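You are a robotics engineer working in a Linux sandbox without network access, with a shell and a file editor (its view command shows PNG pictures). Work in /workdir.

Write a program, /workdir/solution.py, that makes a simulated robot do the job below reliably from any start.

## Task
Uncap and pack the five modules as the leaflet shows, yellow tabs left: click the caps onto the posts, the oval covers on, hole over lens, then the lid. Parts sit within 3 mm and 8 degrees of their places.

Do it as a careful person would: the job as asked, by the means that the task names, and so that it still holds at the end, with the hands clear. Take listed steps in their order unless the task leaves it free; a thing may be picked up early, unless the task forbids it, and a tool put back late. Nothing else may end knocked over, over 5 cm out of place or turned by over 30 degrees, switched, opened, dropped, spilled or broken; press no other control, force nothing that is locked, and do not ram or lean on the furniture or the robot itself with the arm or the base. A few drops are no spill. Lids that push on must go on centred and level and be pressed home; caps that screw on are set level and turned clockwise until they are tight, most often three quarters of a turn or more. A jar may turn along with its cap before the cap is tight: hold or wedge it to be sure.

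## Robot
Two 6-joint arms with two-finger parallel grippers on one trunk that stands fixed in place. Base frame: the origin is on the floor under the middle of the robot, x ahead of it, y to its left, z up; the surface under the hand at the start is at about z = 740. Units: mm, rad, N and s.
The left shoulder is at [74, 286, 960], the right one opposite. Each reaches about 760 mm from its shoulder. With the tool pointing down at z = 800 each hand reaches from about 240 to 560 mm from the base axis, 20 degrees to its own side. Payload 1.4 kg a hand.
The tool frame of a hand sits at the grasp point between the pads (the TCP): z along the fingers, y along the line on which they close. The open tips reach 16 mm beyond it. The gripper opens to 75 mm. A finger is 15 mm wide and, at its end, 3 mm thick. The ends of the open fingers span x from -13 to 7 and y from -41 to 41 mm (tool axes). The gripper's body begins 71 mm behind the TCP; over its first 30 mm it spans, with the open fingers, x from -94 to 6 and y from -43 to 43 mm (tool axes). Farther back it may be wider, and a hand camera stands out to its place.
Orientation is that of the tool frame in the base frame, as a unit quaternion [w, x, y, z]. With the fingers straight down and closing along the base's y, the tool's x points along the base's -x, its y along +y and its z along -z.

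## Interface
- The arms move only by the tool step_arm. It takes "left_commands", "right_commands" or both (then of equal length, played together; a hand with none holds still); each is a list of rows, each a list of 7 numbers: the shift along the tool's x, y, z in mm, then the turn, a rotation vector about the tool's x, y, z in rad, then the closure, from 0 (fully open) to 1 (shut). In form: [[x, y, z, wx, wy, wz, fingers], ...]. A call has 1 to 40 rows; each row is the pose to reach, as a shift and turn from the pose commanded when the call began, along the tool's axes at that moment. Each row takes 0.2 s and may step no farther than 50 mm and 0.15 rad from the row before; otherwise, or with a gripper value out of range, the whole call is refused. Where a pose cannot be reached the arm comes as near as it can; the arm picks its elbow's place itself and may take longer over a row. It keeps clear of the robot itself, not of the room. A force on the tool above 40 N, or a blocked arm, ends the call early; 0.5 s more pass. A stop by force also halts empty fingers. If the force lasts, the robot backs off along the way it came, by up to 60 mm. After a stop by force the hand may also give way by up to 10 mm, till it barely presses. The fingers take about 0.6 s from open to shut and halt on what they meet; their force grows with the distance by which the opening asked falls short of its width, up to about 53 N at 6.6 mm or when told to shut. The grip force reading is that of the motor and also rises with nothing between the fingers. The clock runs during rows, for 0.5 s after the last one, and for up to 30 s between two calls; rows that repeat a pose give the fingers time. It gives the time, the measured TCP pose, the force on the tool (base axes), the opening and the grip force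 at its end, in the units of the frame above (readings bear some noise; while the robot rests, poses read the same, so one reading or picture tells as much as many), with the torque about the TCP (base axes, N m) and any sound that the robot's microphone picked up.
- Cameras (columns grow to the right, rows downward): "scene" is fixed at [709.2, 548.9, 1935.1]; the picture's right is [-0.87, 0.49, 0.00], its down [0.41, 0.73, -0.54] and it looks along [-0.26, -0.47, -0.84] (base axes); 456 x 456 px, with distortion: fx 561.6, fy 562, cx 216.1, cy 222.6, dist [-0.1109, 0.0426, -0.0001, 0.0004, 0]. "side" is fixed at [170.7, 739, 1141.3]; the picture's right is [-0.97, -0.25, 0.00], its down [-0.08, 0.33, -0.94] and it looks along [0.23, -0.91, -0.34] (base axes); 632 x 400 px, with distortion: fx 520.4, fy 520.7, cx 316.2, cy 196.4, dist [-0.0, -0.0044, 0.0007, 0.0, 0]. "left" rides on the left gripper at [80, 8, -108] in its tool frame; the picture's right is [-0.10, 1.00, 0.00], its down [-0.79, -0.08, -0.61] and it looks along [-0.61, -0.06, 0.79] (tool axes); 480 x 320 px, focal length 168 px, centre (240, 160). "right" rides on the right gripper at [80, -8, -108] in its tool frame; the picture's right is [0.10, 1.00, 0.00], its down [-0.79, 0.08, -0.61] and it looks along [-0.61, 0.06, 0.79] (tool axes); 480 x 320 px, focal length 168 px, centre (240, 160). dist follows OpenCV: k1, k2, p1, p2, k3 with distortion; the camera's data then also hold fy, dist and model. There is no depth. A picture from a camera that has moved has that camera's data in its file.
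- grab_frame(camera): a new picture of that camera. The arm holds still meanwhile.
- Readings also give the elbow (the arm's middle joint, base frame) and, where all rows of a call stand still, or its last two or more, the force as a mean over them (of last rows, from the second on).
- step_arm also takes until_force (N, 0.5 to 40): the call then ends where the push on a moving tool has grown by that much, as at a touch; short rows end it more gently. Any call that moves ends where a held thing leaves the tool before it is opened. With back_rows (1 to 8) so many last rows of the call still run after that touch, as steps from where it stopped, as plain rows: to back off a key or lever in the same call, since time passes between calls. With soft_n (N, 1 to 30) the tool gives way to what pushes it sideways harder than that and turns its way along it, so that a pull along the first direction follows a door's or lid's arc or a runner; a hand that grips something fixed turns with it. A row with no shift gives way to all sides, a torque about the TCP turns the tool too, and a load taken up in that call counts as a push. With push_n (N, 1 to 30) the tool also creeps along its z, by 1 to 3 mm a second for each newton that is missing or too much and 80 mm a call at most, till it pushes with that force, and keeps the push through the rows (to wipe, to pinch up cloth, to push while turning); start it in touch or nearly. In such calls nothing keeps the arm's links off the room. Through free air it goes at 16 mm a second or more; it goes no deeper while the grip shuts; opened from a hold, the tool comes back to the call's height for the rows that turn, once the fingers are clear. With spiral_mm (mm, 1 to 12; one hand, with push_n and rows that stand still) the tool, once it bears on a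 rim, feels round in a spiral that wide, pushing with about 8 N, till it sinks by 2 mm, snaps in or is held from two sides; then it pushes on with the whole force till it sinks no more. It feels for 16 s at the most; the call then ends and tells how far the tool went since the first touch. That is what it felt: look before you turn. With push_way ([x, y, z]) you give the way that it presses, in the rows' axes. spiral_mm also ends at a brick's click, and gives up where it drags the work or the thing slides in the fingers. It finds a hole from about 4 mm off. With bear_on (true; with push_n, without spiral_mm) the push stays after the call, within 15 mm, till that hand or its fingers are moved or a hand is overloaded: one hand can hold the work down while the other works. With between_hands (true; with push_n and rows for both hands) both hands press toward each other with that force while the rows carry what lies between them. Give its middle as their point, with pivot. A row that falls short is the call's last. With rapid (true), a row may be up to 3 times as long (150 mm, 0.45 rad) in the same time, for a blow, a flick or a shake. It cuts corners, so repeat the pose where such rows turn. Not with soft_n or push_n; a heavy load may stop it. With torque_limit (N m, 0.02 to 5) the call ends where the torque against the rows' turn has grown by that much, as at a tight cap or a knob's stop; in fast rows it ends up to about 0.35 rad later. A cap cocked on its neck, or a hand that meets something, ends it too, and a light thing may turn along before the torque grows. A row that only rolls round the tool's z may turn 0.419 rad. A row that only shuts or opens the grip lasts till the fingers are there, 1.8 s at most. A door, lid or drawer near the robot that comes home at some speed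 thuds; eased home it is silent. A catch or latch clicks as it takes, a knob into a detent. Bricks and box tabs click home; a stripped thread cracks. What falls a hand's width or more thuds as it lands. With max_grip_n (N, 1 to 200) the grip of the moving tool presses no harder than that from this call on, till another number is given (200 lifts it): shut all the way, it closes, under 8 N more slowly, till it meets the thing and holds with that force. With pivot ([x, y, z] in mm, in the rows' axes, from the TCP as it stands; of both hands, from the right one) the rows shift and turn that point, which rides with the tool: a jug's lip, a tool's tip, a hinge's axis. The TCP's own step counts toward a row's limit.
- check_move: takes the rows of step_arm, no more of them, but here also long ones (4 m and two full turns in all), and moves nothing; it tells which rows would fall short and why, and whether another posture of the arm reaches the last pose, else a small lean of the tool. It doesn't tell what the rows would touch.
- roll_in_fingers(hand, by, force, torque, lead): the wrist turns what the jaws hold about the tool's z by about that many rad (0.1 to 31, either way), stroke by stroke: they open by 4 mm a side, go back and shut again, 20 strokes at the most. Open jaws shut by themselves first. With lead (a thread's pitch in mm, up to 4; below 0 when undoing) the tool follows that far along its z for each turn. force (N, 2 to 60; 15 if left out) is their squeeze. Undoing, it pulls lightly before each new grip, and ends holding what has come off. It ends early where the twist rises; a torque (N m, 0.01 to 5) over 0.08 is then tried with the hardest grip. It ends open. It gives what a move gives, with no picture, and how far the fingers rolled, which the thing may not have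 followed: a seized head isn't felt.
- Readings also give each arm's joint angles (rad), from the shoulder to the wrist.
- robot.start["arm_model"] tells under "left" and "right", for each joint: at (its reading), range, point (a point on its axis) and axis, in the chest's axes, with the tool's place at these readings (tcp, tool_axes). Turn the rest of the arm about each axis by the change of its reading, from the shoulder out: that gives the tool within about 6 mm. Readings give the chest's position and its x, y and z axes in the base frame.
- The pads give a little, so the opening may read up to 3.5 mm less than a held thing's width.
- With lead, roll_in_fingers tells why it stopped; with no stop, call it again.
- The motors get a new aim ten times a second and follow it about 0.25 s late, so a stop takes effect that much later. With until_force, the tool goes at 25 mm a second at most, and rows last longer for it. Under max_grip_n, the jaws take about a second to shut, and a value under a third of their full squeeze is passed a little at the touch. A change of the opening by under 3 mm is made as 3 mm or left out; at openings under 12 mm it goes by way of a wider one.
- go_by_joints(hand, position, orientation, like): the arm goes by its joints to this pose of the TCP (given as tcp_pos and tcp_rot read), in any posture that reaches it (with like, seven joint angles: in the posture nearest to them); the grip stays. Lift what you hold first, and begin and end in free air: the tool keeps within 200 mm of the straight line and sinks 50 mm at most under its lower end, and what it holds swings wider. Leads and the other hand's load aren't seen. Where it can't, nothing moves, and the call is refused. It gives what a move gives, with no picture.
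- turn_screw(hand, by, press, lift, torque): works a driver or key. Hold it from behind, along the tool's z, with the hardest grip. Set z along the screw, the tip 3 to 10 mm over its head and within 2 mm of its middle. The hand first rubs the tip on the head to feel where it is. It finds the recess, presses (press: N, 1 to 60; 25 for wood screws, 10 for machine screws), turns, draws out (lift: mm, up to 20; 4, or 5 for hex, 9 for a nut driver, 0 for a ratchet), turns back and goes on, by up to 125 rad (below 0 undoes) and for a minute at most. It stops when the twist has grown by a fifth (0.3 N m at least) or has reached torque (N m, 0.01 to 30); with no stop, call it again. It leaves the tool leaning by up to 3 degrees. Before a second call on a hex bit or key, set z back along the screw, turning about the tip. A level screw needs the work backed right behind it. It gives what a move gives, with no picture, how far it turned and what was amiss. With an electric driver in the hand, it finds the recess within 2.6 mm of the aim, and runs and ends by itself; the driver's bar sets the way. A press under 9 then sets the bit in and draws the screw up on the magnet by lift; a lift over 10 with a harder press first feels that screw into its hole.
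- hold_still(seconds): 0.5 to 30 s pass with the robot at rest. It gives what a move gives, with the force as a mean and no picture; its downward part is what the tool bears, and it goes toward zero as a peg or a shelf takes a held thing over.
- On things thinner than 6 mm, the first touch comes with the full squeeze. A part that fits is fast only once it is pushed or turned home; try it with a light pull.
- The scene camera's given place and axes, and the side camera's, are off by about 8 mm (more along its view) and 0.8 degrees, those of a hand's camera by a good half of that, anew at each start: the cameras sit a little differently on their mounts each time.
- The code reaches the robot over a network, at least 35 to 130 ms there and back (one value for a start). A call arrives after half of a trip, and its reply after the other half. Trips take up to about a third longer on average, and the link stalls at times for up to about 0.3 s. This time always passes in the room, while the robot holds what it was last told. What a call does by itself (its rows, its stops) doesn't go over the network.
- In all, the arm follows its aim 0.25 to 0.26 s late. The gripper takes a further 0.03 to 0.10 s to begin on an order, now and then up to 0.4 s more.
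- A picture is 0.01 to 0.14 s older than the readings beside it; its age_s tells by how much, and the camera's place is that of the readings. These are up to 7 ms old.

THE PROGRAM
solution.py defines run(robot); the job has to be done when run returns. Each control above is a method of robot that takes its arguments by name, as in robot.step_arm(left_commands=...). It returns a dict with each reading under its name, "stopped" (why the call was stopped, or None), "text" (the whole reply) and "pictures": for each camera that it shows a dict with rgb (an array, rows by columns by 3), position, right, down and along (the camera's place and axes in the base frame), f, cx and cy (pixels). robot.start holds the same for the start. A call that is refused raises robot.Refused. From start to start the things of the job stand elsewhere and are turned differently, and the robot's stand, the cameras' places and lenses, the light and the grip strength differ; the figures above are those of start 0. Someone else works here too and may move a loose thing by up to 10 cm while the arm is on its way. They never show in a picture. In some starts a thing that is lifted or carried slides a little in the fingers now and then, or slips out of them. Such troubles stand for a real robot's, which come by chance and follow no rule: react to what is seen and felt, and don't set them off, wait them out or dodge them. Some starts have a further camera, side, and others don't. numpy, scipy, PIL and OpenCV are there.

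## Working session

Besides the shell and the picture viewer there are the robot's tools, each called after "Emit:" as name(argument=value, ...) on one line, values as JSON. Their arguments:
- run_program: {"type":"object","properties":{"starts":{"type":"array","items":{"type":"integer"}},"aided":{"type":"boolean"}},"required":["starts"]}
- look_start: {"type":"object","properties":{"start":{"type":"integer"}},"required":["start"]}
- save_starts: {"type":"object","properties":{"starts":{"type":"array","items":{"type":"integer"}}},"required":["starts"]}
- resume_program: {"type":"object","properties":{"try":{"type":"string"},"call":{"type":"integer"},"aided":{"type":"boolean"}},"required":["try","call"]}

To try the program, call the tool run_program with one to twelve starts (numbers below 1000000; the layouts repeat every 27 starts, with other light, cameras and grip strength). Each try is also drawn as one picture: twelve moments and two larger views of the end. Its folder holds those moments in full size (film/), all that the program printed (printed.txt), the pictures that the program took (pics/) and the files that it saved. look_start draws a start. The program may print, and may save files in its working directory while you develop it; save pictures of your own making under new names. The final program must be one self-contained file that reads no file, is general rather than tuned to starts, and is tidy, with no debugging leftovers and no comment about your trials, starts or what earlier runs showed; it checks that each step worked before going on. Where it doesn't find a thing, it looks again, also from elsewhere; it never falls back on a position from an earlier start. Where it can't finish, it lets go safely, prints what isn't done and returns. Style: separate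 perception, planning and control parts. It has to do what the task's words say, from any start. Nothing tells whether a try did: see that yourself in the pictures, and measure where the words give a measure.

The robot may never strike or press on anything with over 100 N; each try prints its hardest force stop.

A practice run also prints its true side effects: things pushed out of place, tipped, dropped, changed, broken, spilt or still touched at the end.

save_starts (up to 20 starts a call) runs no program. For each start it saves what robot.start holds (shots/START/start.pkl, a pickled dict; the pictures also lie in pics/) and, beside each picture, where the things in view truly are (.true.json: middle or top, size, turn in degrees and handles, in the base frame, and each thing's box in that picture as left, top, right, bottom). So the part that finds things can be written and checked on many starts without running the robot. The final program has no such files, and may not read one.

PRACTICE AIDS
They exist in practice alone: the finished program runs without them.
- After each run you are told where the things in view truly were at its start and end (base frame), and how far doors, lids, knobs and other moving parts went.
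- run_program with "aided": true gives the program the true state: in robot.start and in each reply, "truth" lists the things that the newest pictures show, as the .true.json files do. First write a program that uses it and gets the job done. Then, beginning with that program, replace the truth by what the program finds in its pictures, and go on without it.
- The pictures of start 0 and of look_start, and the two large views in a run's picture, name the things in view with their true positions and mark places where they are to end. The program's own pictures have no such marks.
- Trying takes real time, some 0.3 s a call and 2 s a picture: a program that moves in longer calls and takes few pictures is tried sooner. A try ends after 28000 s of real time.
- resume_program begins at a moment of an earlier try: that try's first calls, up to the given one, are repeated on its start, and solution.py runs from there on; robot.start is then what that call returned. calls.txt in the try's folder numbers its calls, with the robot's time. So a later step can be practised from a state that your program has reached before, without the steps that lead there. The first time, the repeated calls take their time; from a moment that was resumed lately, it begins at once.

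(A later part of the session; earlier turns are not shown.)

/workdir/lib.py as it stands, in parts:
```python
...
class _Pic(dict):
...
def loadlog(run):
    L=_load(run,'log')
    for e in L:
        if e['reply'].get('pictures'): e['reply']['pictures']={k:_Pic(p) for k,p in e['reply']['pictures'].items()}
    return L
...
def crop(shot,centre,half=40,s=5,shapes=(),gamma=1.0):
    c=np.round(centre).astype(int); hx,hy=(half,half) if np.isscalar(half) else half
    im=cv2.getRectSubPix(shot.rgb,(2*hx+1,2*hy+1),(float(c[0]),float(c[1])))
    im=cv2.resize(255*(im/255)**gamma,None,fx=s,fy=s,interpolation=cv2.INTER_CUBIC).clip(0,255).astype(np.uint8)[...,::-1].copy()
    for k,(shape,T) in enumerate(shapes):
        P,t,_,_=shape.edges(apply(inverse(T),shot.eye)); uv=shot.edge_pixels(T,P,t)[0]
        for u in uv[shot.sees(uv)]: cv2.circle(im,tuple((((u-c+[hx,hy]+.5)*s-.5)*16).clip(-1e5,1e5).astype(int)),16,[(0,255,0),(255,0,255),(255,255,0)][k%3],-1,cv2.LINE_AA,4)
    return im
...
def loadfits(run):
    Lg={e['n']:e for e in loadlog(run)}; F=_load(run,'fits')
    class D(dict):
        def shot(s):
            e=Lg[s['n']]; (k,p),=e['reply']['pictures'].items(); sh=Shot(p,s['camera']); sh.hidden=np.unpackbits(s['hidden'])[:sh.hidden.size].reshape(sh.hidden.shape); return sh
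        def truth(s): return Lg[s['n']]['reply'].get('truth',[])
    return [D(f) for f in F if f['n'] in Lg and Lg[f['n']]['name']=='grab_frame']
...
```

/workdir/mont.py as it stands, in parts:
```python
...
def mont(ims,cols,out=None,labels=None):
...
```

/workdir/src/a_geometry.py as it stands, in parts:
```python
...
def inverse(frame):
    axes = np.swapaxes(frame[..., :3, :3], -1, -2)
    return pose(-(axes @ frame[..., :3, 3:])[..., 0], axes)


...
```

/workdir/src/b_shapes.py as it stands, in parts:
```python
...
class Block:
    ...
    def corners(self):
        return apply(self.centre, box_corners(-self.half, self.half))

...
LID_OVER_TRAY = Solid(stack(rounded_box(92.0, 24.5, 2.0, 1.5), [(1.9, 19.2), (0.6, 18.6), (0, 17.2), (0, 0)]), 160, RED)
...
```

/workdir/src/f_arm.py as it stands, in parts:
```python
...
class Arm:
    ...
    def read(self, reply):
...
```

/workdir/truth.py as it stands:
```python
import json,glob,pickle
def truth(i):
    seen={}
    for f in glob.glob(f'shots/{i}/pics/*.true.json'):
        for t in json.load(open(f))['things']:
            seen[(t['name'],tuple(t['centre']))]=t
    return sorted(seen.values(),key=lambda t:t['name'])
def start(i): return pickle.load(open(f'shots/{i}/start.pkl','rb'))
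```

View /workdir/v/a.png

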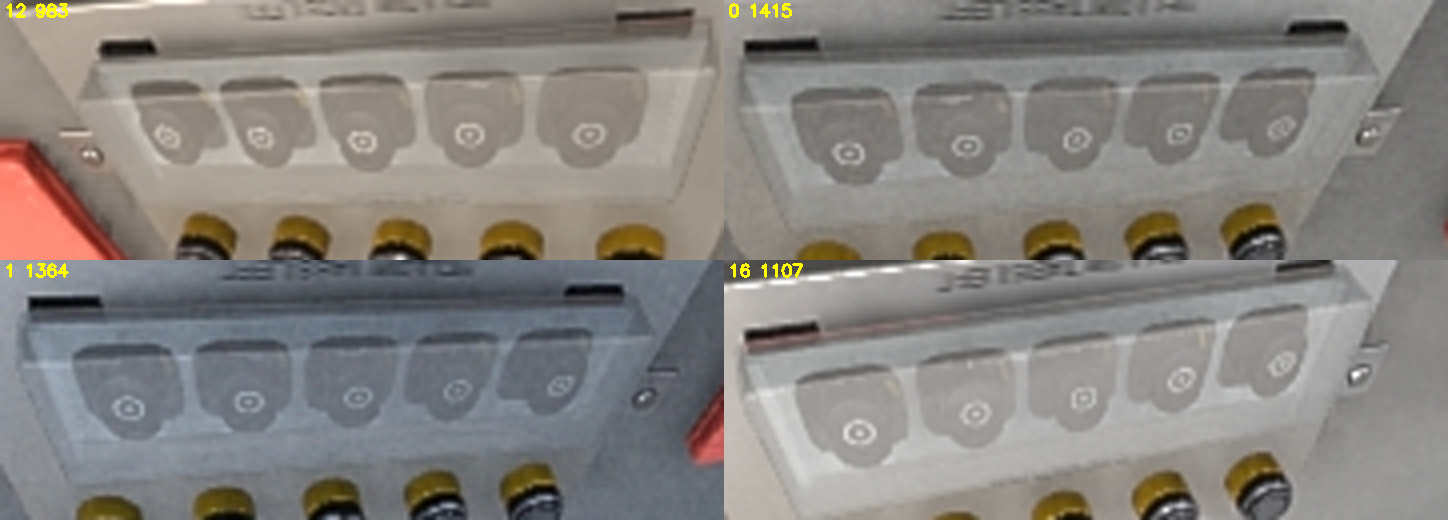

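View /workdir/runs/045_start12/film.png

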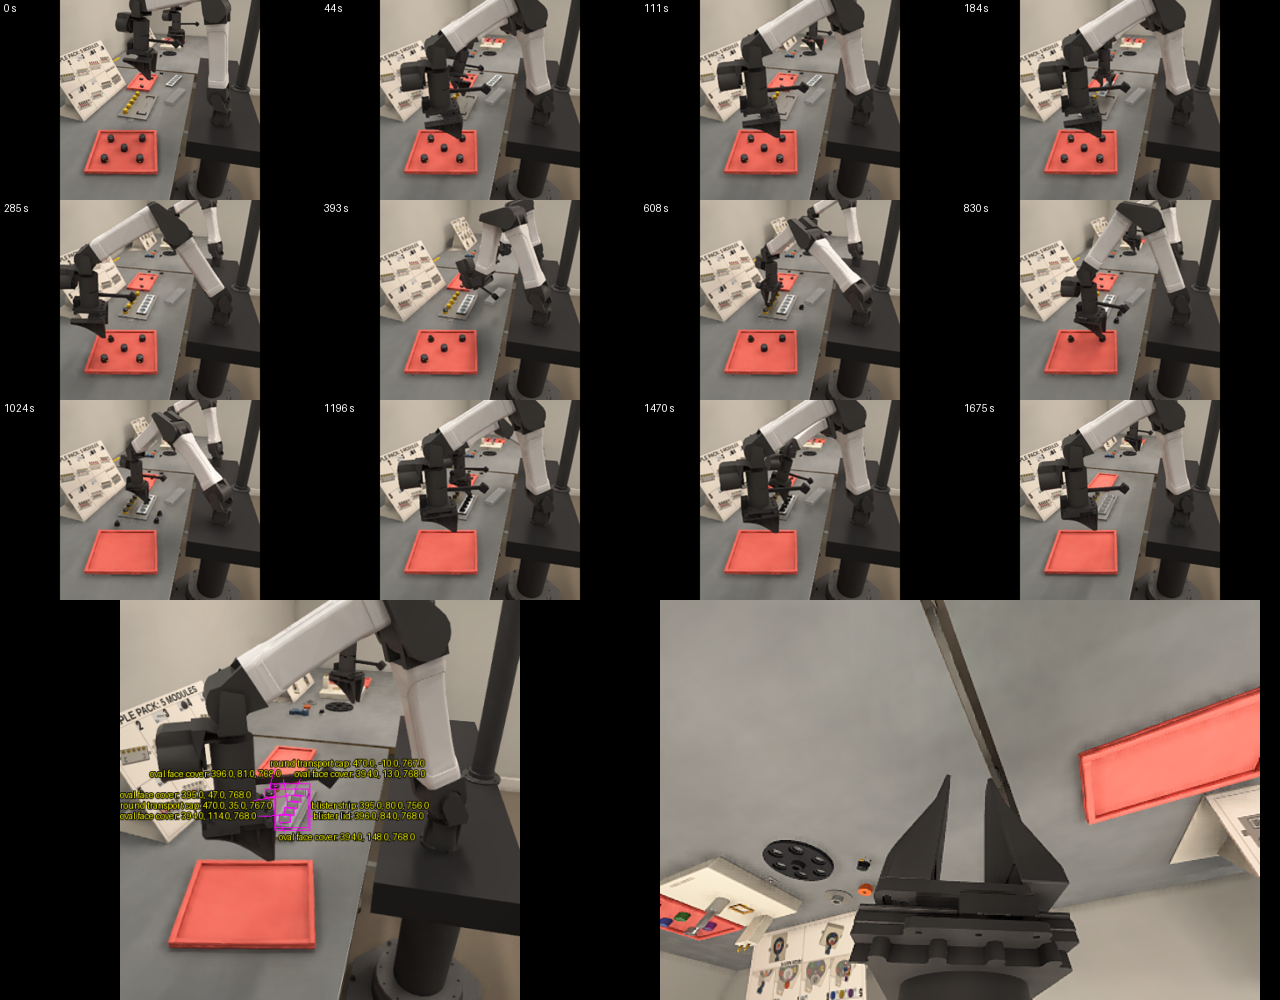

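```bash
cd /workdir; grep -l "blister lid" shots/*/pics/*.true.json | tr '\n' ' ' | sed 's/shots.//g; s/pics.000_//g; s/.true.json//g'; cat > r10.py <<'E'
from lib import *
ims=[];lab=[]
for run in ('045_start12','045_start11','045_start2','045_start0','045_start1','045_start16'):
    F=[f for f in loadfits(run) if f['by']=='refine' and f['shape'].corners.shape==LID_OVER_TRAY.corners.shape and np.allclose(f['shape'].corners,LID_OVER_TRAY.corners)]
    f=F[-1]; sh=f.shot(); print(run,f['n'],'%.2f'%f['share'],f['matched'],(inverse(f['expected'])@f['start'])[:3,3],(inverse(f['expected'])@f['pose'])[:3,3], [t['centre'] for t in f.truth() if 'lid' in t['name']])
    im=crop(sh,(240,112),(55,112),3.6,[(f['shape'],f['pose'])],1); ims.append(im); lab.append(run[9:])
mont(ims,3,'v/a.png',lab)
E
python r10.py
```

```text
045_start12 966 0.74 82 [-4.  1.  0.] [-4.04  0.32 -0.34] []
045_start11 1459 0.85 92 [ 4.  0. -0.] [4.03 0.49 0.5 ] []
045_start2 1303 0.70 87 [-4. -0.  0.] [-4.03 -0.03 -1.56] []
045_start0 1405 0.60 78 [-3. -1.  0.] [-2.39 -0.68  0.53] []
045_start1 1349 0.67 86 [-2.  0.  0.] [-2.35  0.21 -0.23] []
045_start16 1074 0.86 114 [0. 0. 0.] [ 0.42  0.2  -3.63] []
```

View /workdir/v/a.png

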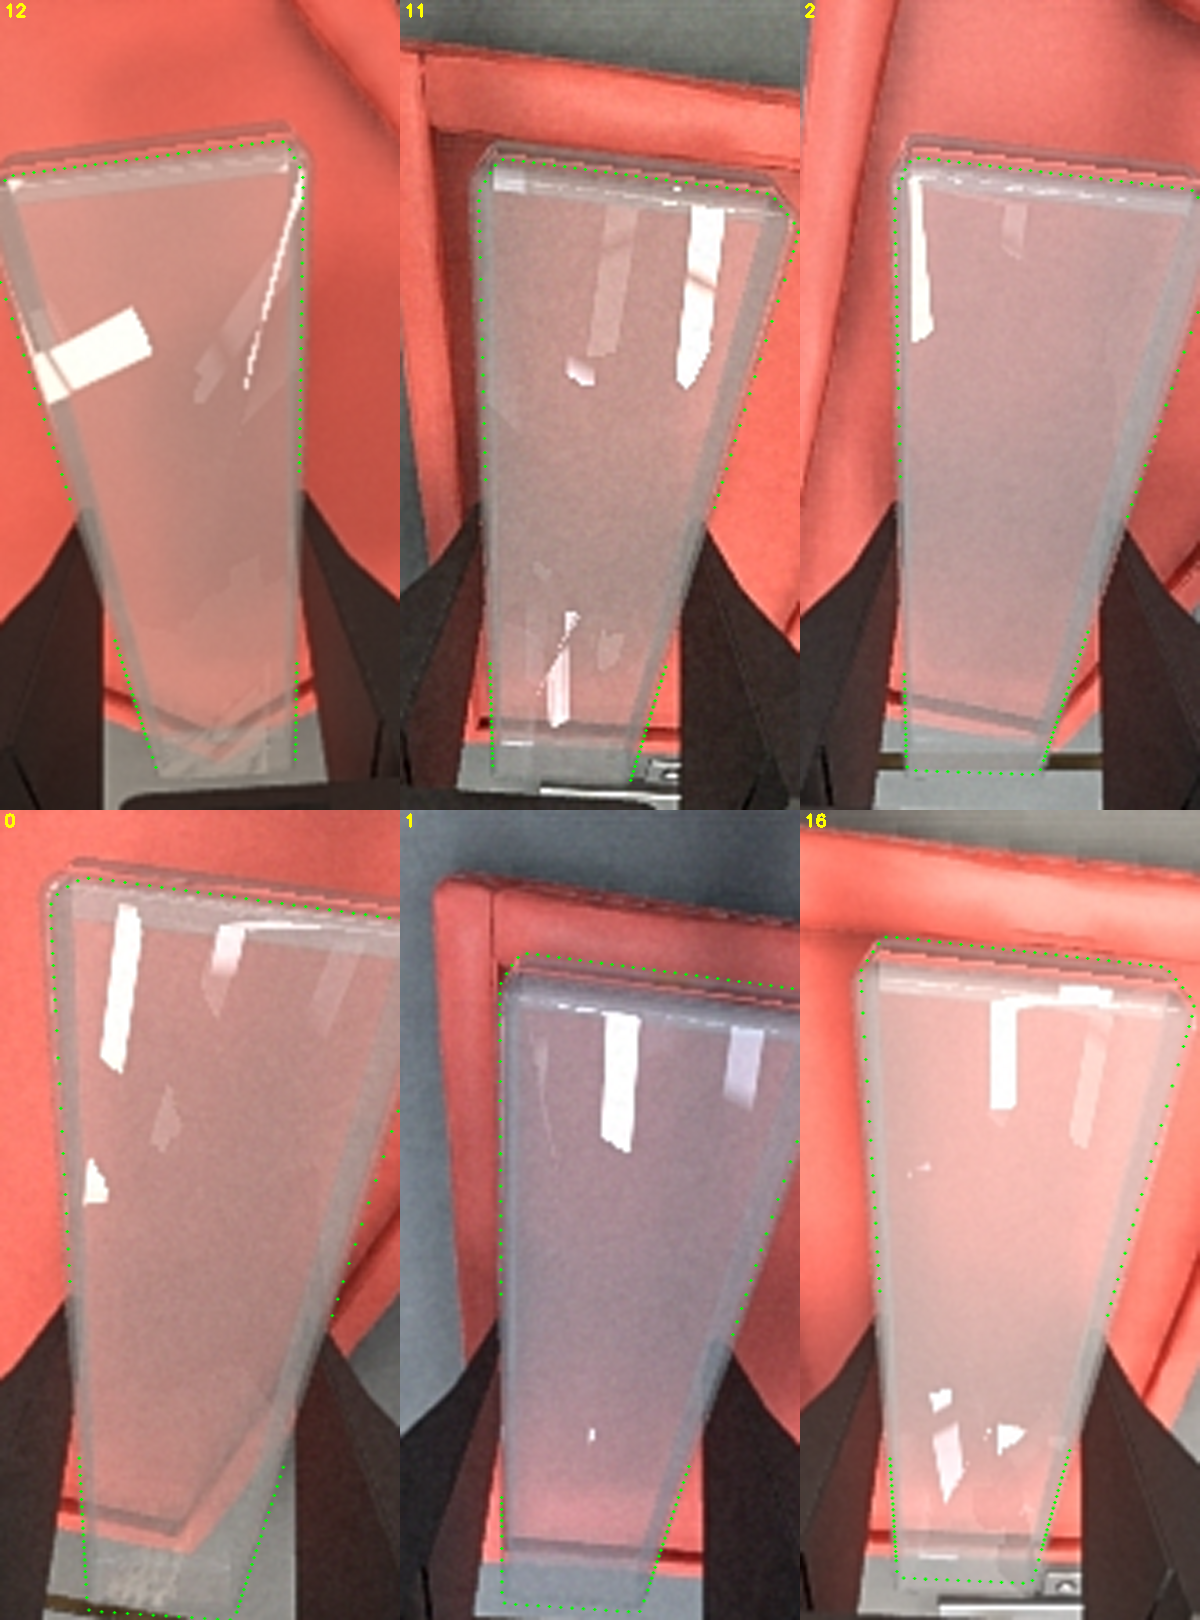

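```bash
cd /workdir && cat > r11.py <<'E'
from lib import *
import glob
for run in sorted(glob.glob('runs/04[2345]*')):
    run=run[5:]
    try: L=loadlog(run)
    except Exception as e: continue
    E=[(e['n'],e['args'].get('camera','-')[0],t) for e in L for t in e['reply'].get('truth',[]) if 'lid' in t['name']]
    if E: print(run,len(E),len(L),[(n,c,t['centre'],t['yaw']) for n,c,t in E[:2]+E[-2:]])
    del L
E
python r11.py | cut -c1-330; grep -c "" runs/045_start12/calls.txt; ls runs/045_start12 runs/045_start12/pics | grep -v "^ck\|png$\|[0-9]_.*json" | head; ls shots/12/pics shots/11/pics
```

```text
995
runs/045_start12:
calls.txt
dev.txt
film
fits.pks
log.pks
pics
printed.txt
solution.py

shots/11/pics:
000_left.json
000_left.png
000_left.true.json
000_right.json
000_right.png
000_right.true.json
000_scene.json
000_scene.png
000_scene.true.json
000_side.json
000_side.png
000_side.true.json

shots/12/pics:
000_left.json
000_left.png
000_left.true.json
000_right.json
000_right.png
000_right.true.json
000_scene.json
000_scene.png
000_scene.true.json
000_side.json
000_side.png
000_side.true.json
```

```bash
cd /workdir && cat > r12.py <<'E'
import glob,re,sys
for f in sorted(glob.glob('runs/%s*/dev.txt'%(sys.argv[1] if len(sys.argv)>1 else '04[2345]'))):
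    s=open(f).read()
    if 'gauged' not in s: continue
    s=s[s.rindex('gauged'):]
    g=re.search(r'gauged \[(.*?)\]',s)[1].split(); h=re.search(r'hovers \[(.*?)\]',s)
    P=re.findall(r'(snap)|push (\d+) \[(.*?)\] \[(.*?)\]',s)
    print(f[5:-8].ljust(13),'g',*g[:3],g[4],'| h',*(h[1].split()[:3] if h else []),'|',*[p[0] or '%s:%.0f:%.1f'%(p[1],float(p[2].split()[2]),float(p[3].split()[2])) for p in P])
E
python r12.py
```

```text
042_start274  g 0.37 0.12 -2.66 0.5 | h 0.32 -0.47 8.72 | snap 8:14:791.7
042_start275  g 3.14 0.16 -2.71 -0.95 | h 0.05 0.19 7.55 | 8:10:790.4 snap 14:16:788.0
042_start279  g 0.69 -0.61 -0.13 -0.24 | h -0.01 -0.34 8.88 | 8:11:792.2 snap 14:20:790.2
042_start3    g -2.5 0.19 0.58 0.62 | h -0.21 0.25 7.77 | 8:10:793.4 14:16:791.4 21:22:790.1 26:27:789.4 snap
042_start6    g -4.99 0.22 -0.74 -0.13 | h 0.1 0.24 7.66 | 8:12:792.8 snap 14:19:790.7
043_start7    g -5.84 0.24 -3.14 -2.84 | h -0.28 0.04 6.86 | 8:10:790.9 14:17:788.9 21:24:786.0 26:27:780.4 snap
044_start10   g -2.9 -0.49 0.4 0.27 | h -0.27 -0.13 8.8 | snap 8:13:790.9
044_start13   g -0.39 -0.04 2.65 -1.43 | h -0.09 -0.39 8.67 | 8:12:791.3 snap 14:18:788.6
044_start20   g 4.45 -0.16 0.53 -1.92 | h -0.02 -0.26 9.65 | 8:11:792.6 14:18:791.2 21:24:790.5 26:26:789.8 snap
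044_start9    g 0. 0. 0. 0. | h -0.09 0.5 8.37 | 8:12:792.7 snap 14:18:790.7
045_start0    g -2.39 -0.68 0.53 1.49 | h -0.28 0.41 9.22 | 8:12:793.4 snap 14:19:792.0
045_start1    g -2.35 0.21 -0.23 2.75 | h -0. -0.25 7.61 | 8:13:791.2 snap 14:18:789.6
045_start11   g 4.03 0.49 0.5 -0.76 | h -0.22 -0.44 7.53 | 8:13:791.5 14:19:790.1 21:25:788.0 26:28:787.6 snap
045_start12   g -4.04 0.32 -0.34 1.16 | h 0.18 -0.08 9.14 | 8:12:792.7 14:19:792.1 21:25:790.6 26:28:789.5 snap
045_start14   g 0.44 0.2 0.25 -0.17 | h -0.05 0.27 7.97 | 8:12:792.5 snap 14:18:790.8
045_start16   g 0.42 0.2 -3.63 -0.54 | h 0.09 -0.21 9.13 | snap 8:13:791.0
045_start2    g -4.03 -0.03 -1.56 -0.62 | h -1.77 0.78 8.69 | 8:10:791.6 snap 14:17:789.2
```

```bash
cd /workdir; wc -l src/*.py; cat e20.py; cat mk.sh dv.sh ed.py
```

```text
   202 src/a_geometry.py
   314 src/b_shapes.py
   358 src/c_vision.py
   314 src/d_scene.py
   427 src/e_plan.py
   337 src/f_arm.py
   539 src/g_skills.py
   315 src/h_job.py
    63 src/z_dev.py
  2869 total
import traceback, os
def only(job, kind, n=3):
    for _ in range(12):
        if not job.free_seats(kind) or n == 0: return
        try: job.advance(kind); checkpoint(job)
        except Trouble as t: n -= 1; job.recover(t)
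def guarded(f):
    try: f()
    except Exception: dbg(traceback.format_exc()); print('EXC', traceback.format_exc()[-200:])
    finally: save_log()
def run(robot):
    job = Job(robot); start = int(os.getcwd().split('start')[-1].split('_')[0])
    def body():
        job.prepare(); checkpoint(job)
        if 270 <= start < 540:
            only(job, BLISTER); only(job, LID)
        else:
            job.work()
        job.finish(); print('calls', _logged.n, 'cpu %.0f' % time.process_time())
    guarded(body)
#!/bin/bash
cat src/[a-y]_*.py src/z_dev.py "$@" > solution.py
#!/bin/bash
f=runs/$1/dev.txt; [ -f $f ] || f=$(ls runs/$1*/dev.txt | head -1)
grep -v "cal \|survey cap\|survey cover\|plate \|checkpoint\|mount\|None \['stops so far: [0-9]*'\]" $f | cut -c1-${W:-170} | sed 's/^ *//; s/  */ /g'
def sub(f, *pairs):
    f='/workdir/src/'+f.removesuffix('.py')+'.py' if '/' not in f else f
    s=open(f).read()
    for a,b in zip(pairs[::2],pairs[1::2]):
        assert s.count(a)==1,(f,a,s.count(a))
        s=s.replace(a,b)
    open(f,'w').write(s)
def cut(f, a, b, new):
    """replace from the start of a up to the start of b (b=None: to the end)"""
    f='/workdir/src/'+f.removesuffix('.py')+'.py' if '/' not in f else f
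    s=open(f).read(); assert s.count(a)==1,(a,s.count(a)); i=s.index(a); j=len(s) if b is None else s.index(b,i+1)
    open(f,'w').write(s[:i]+new+s[j:])
```

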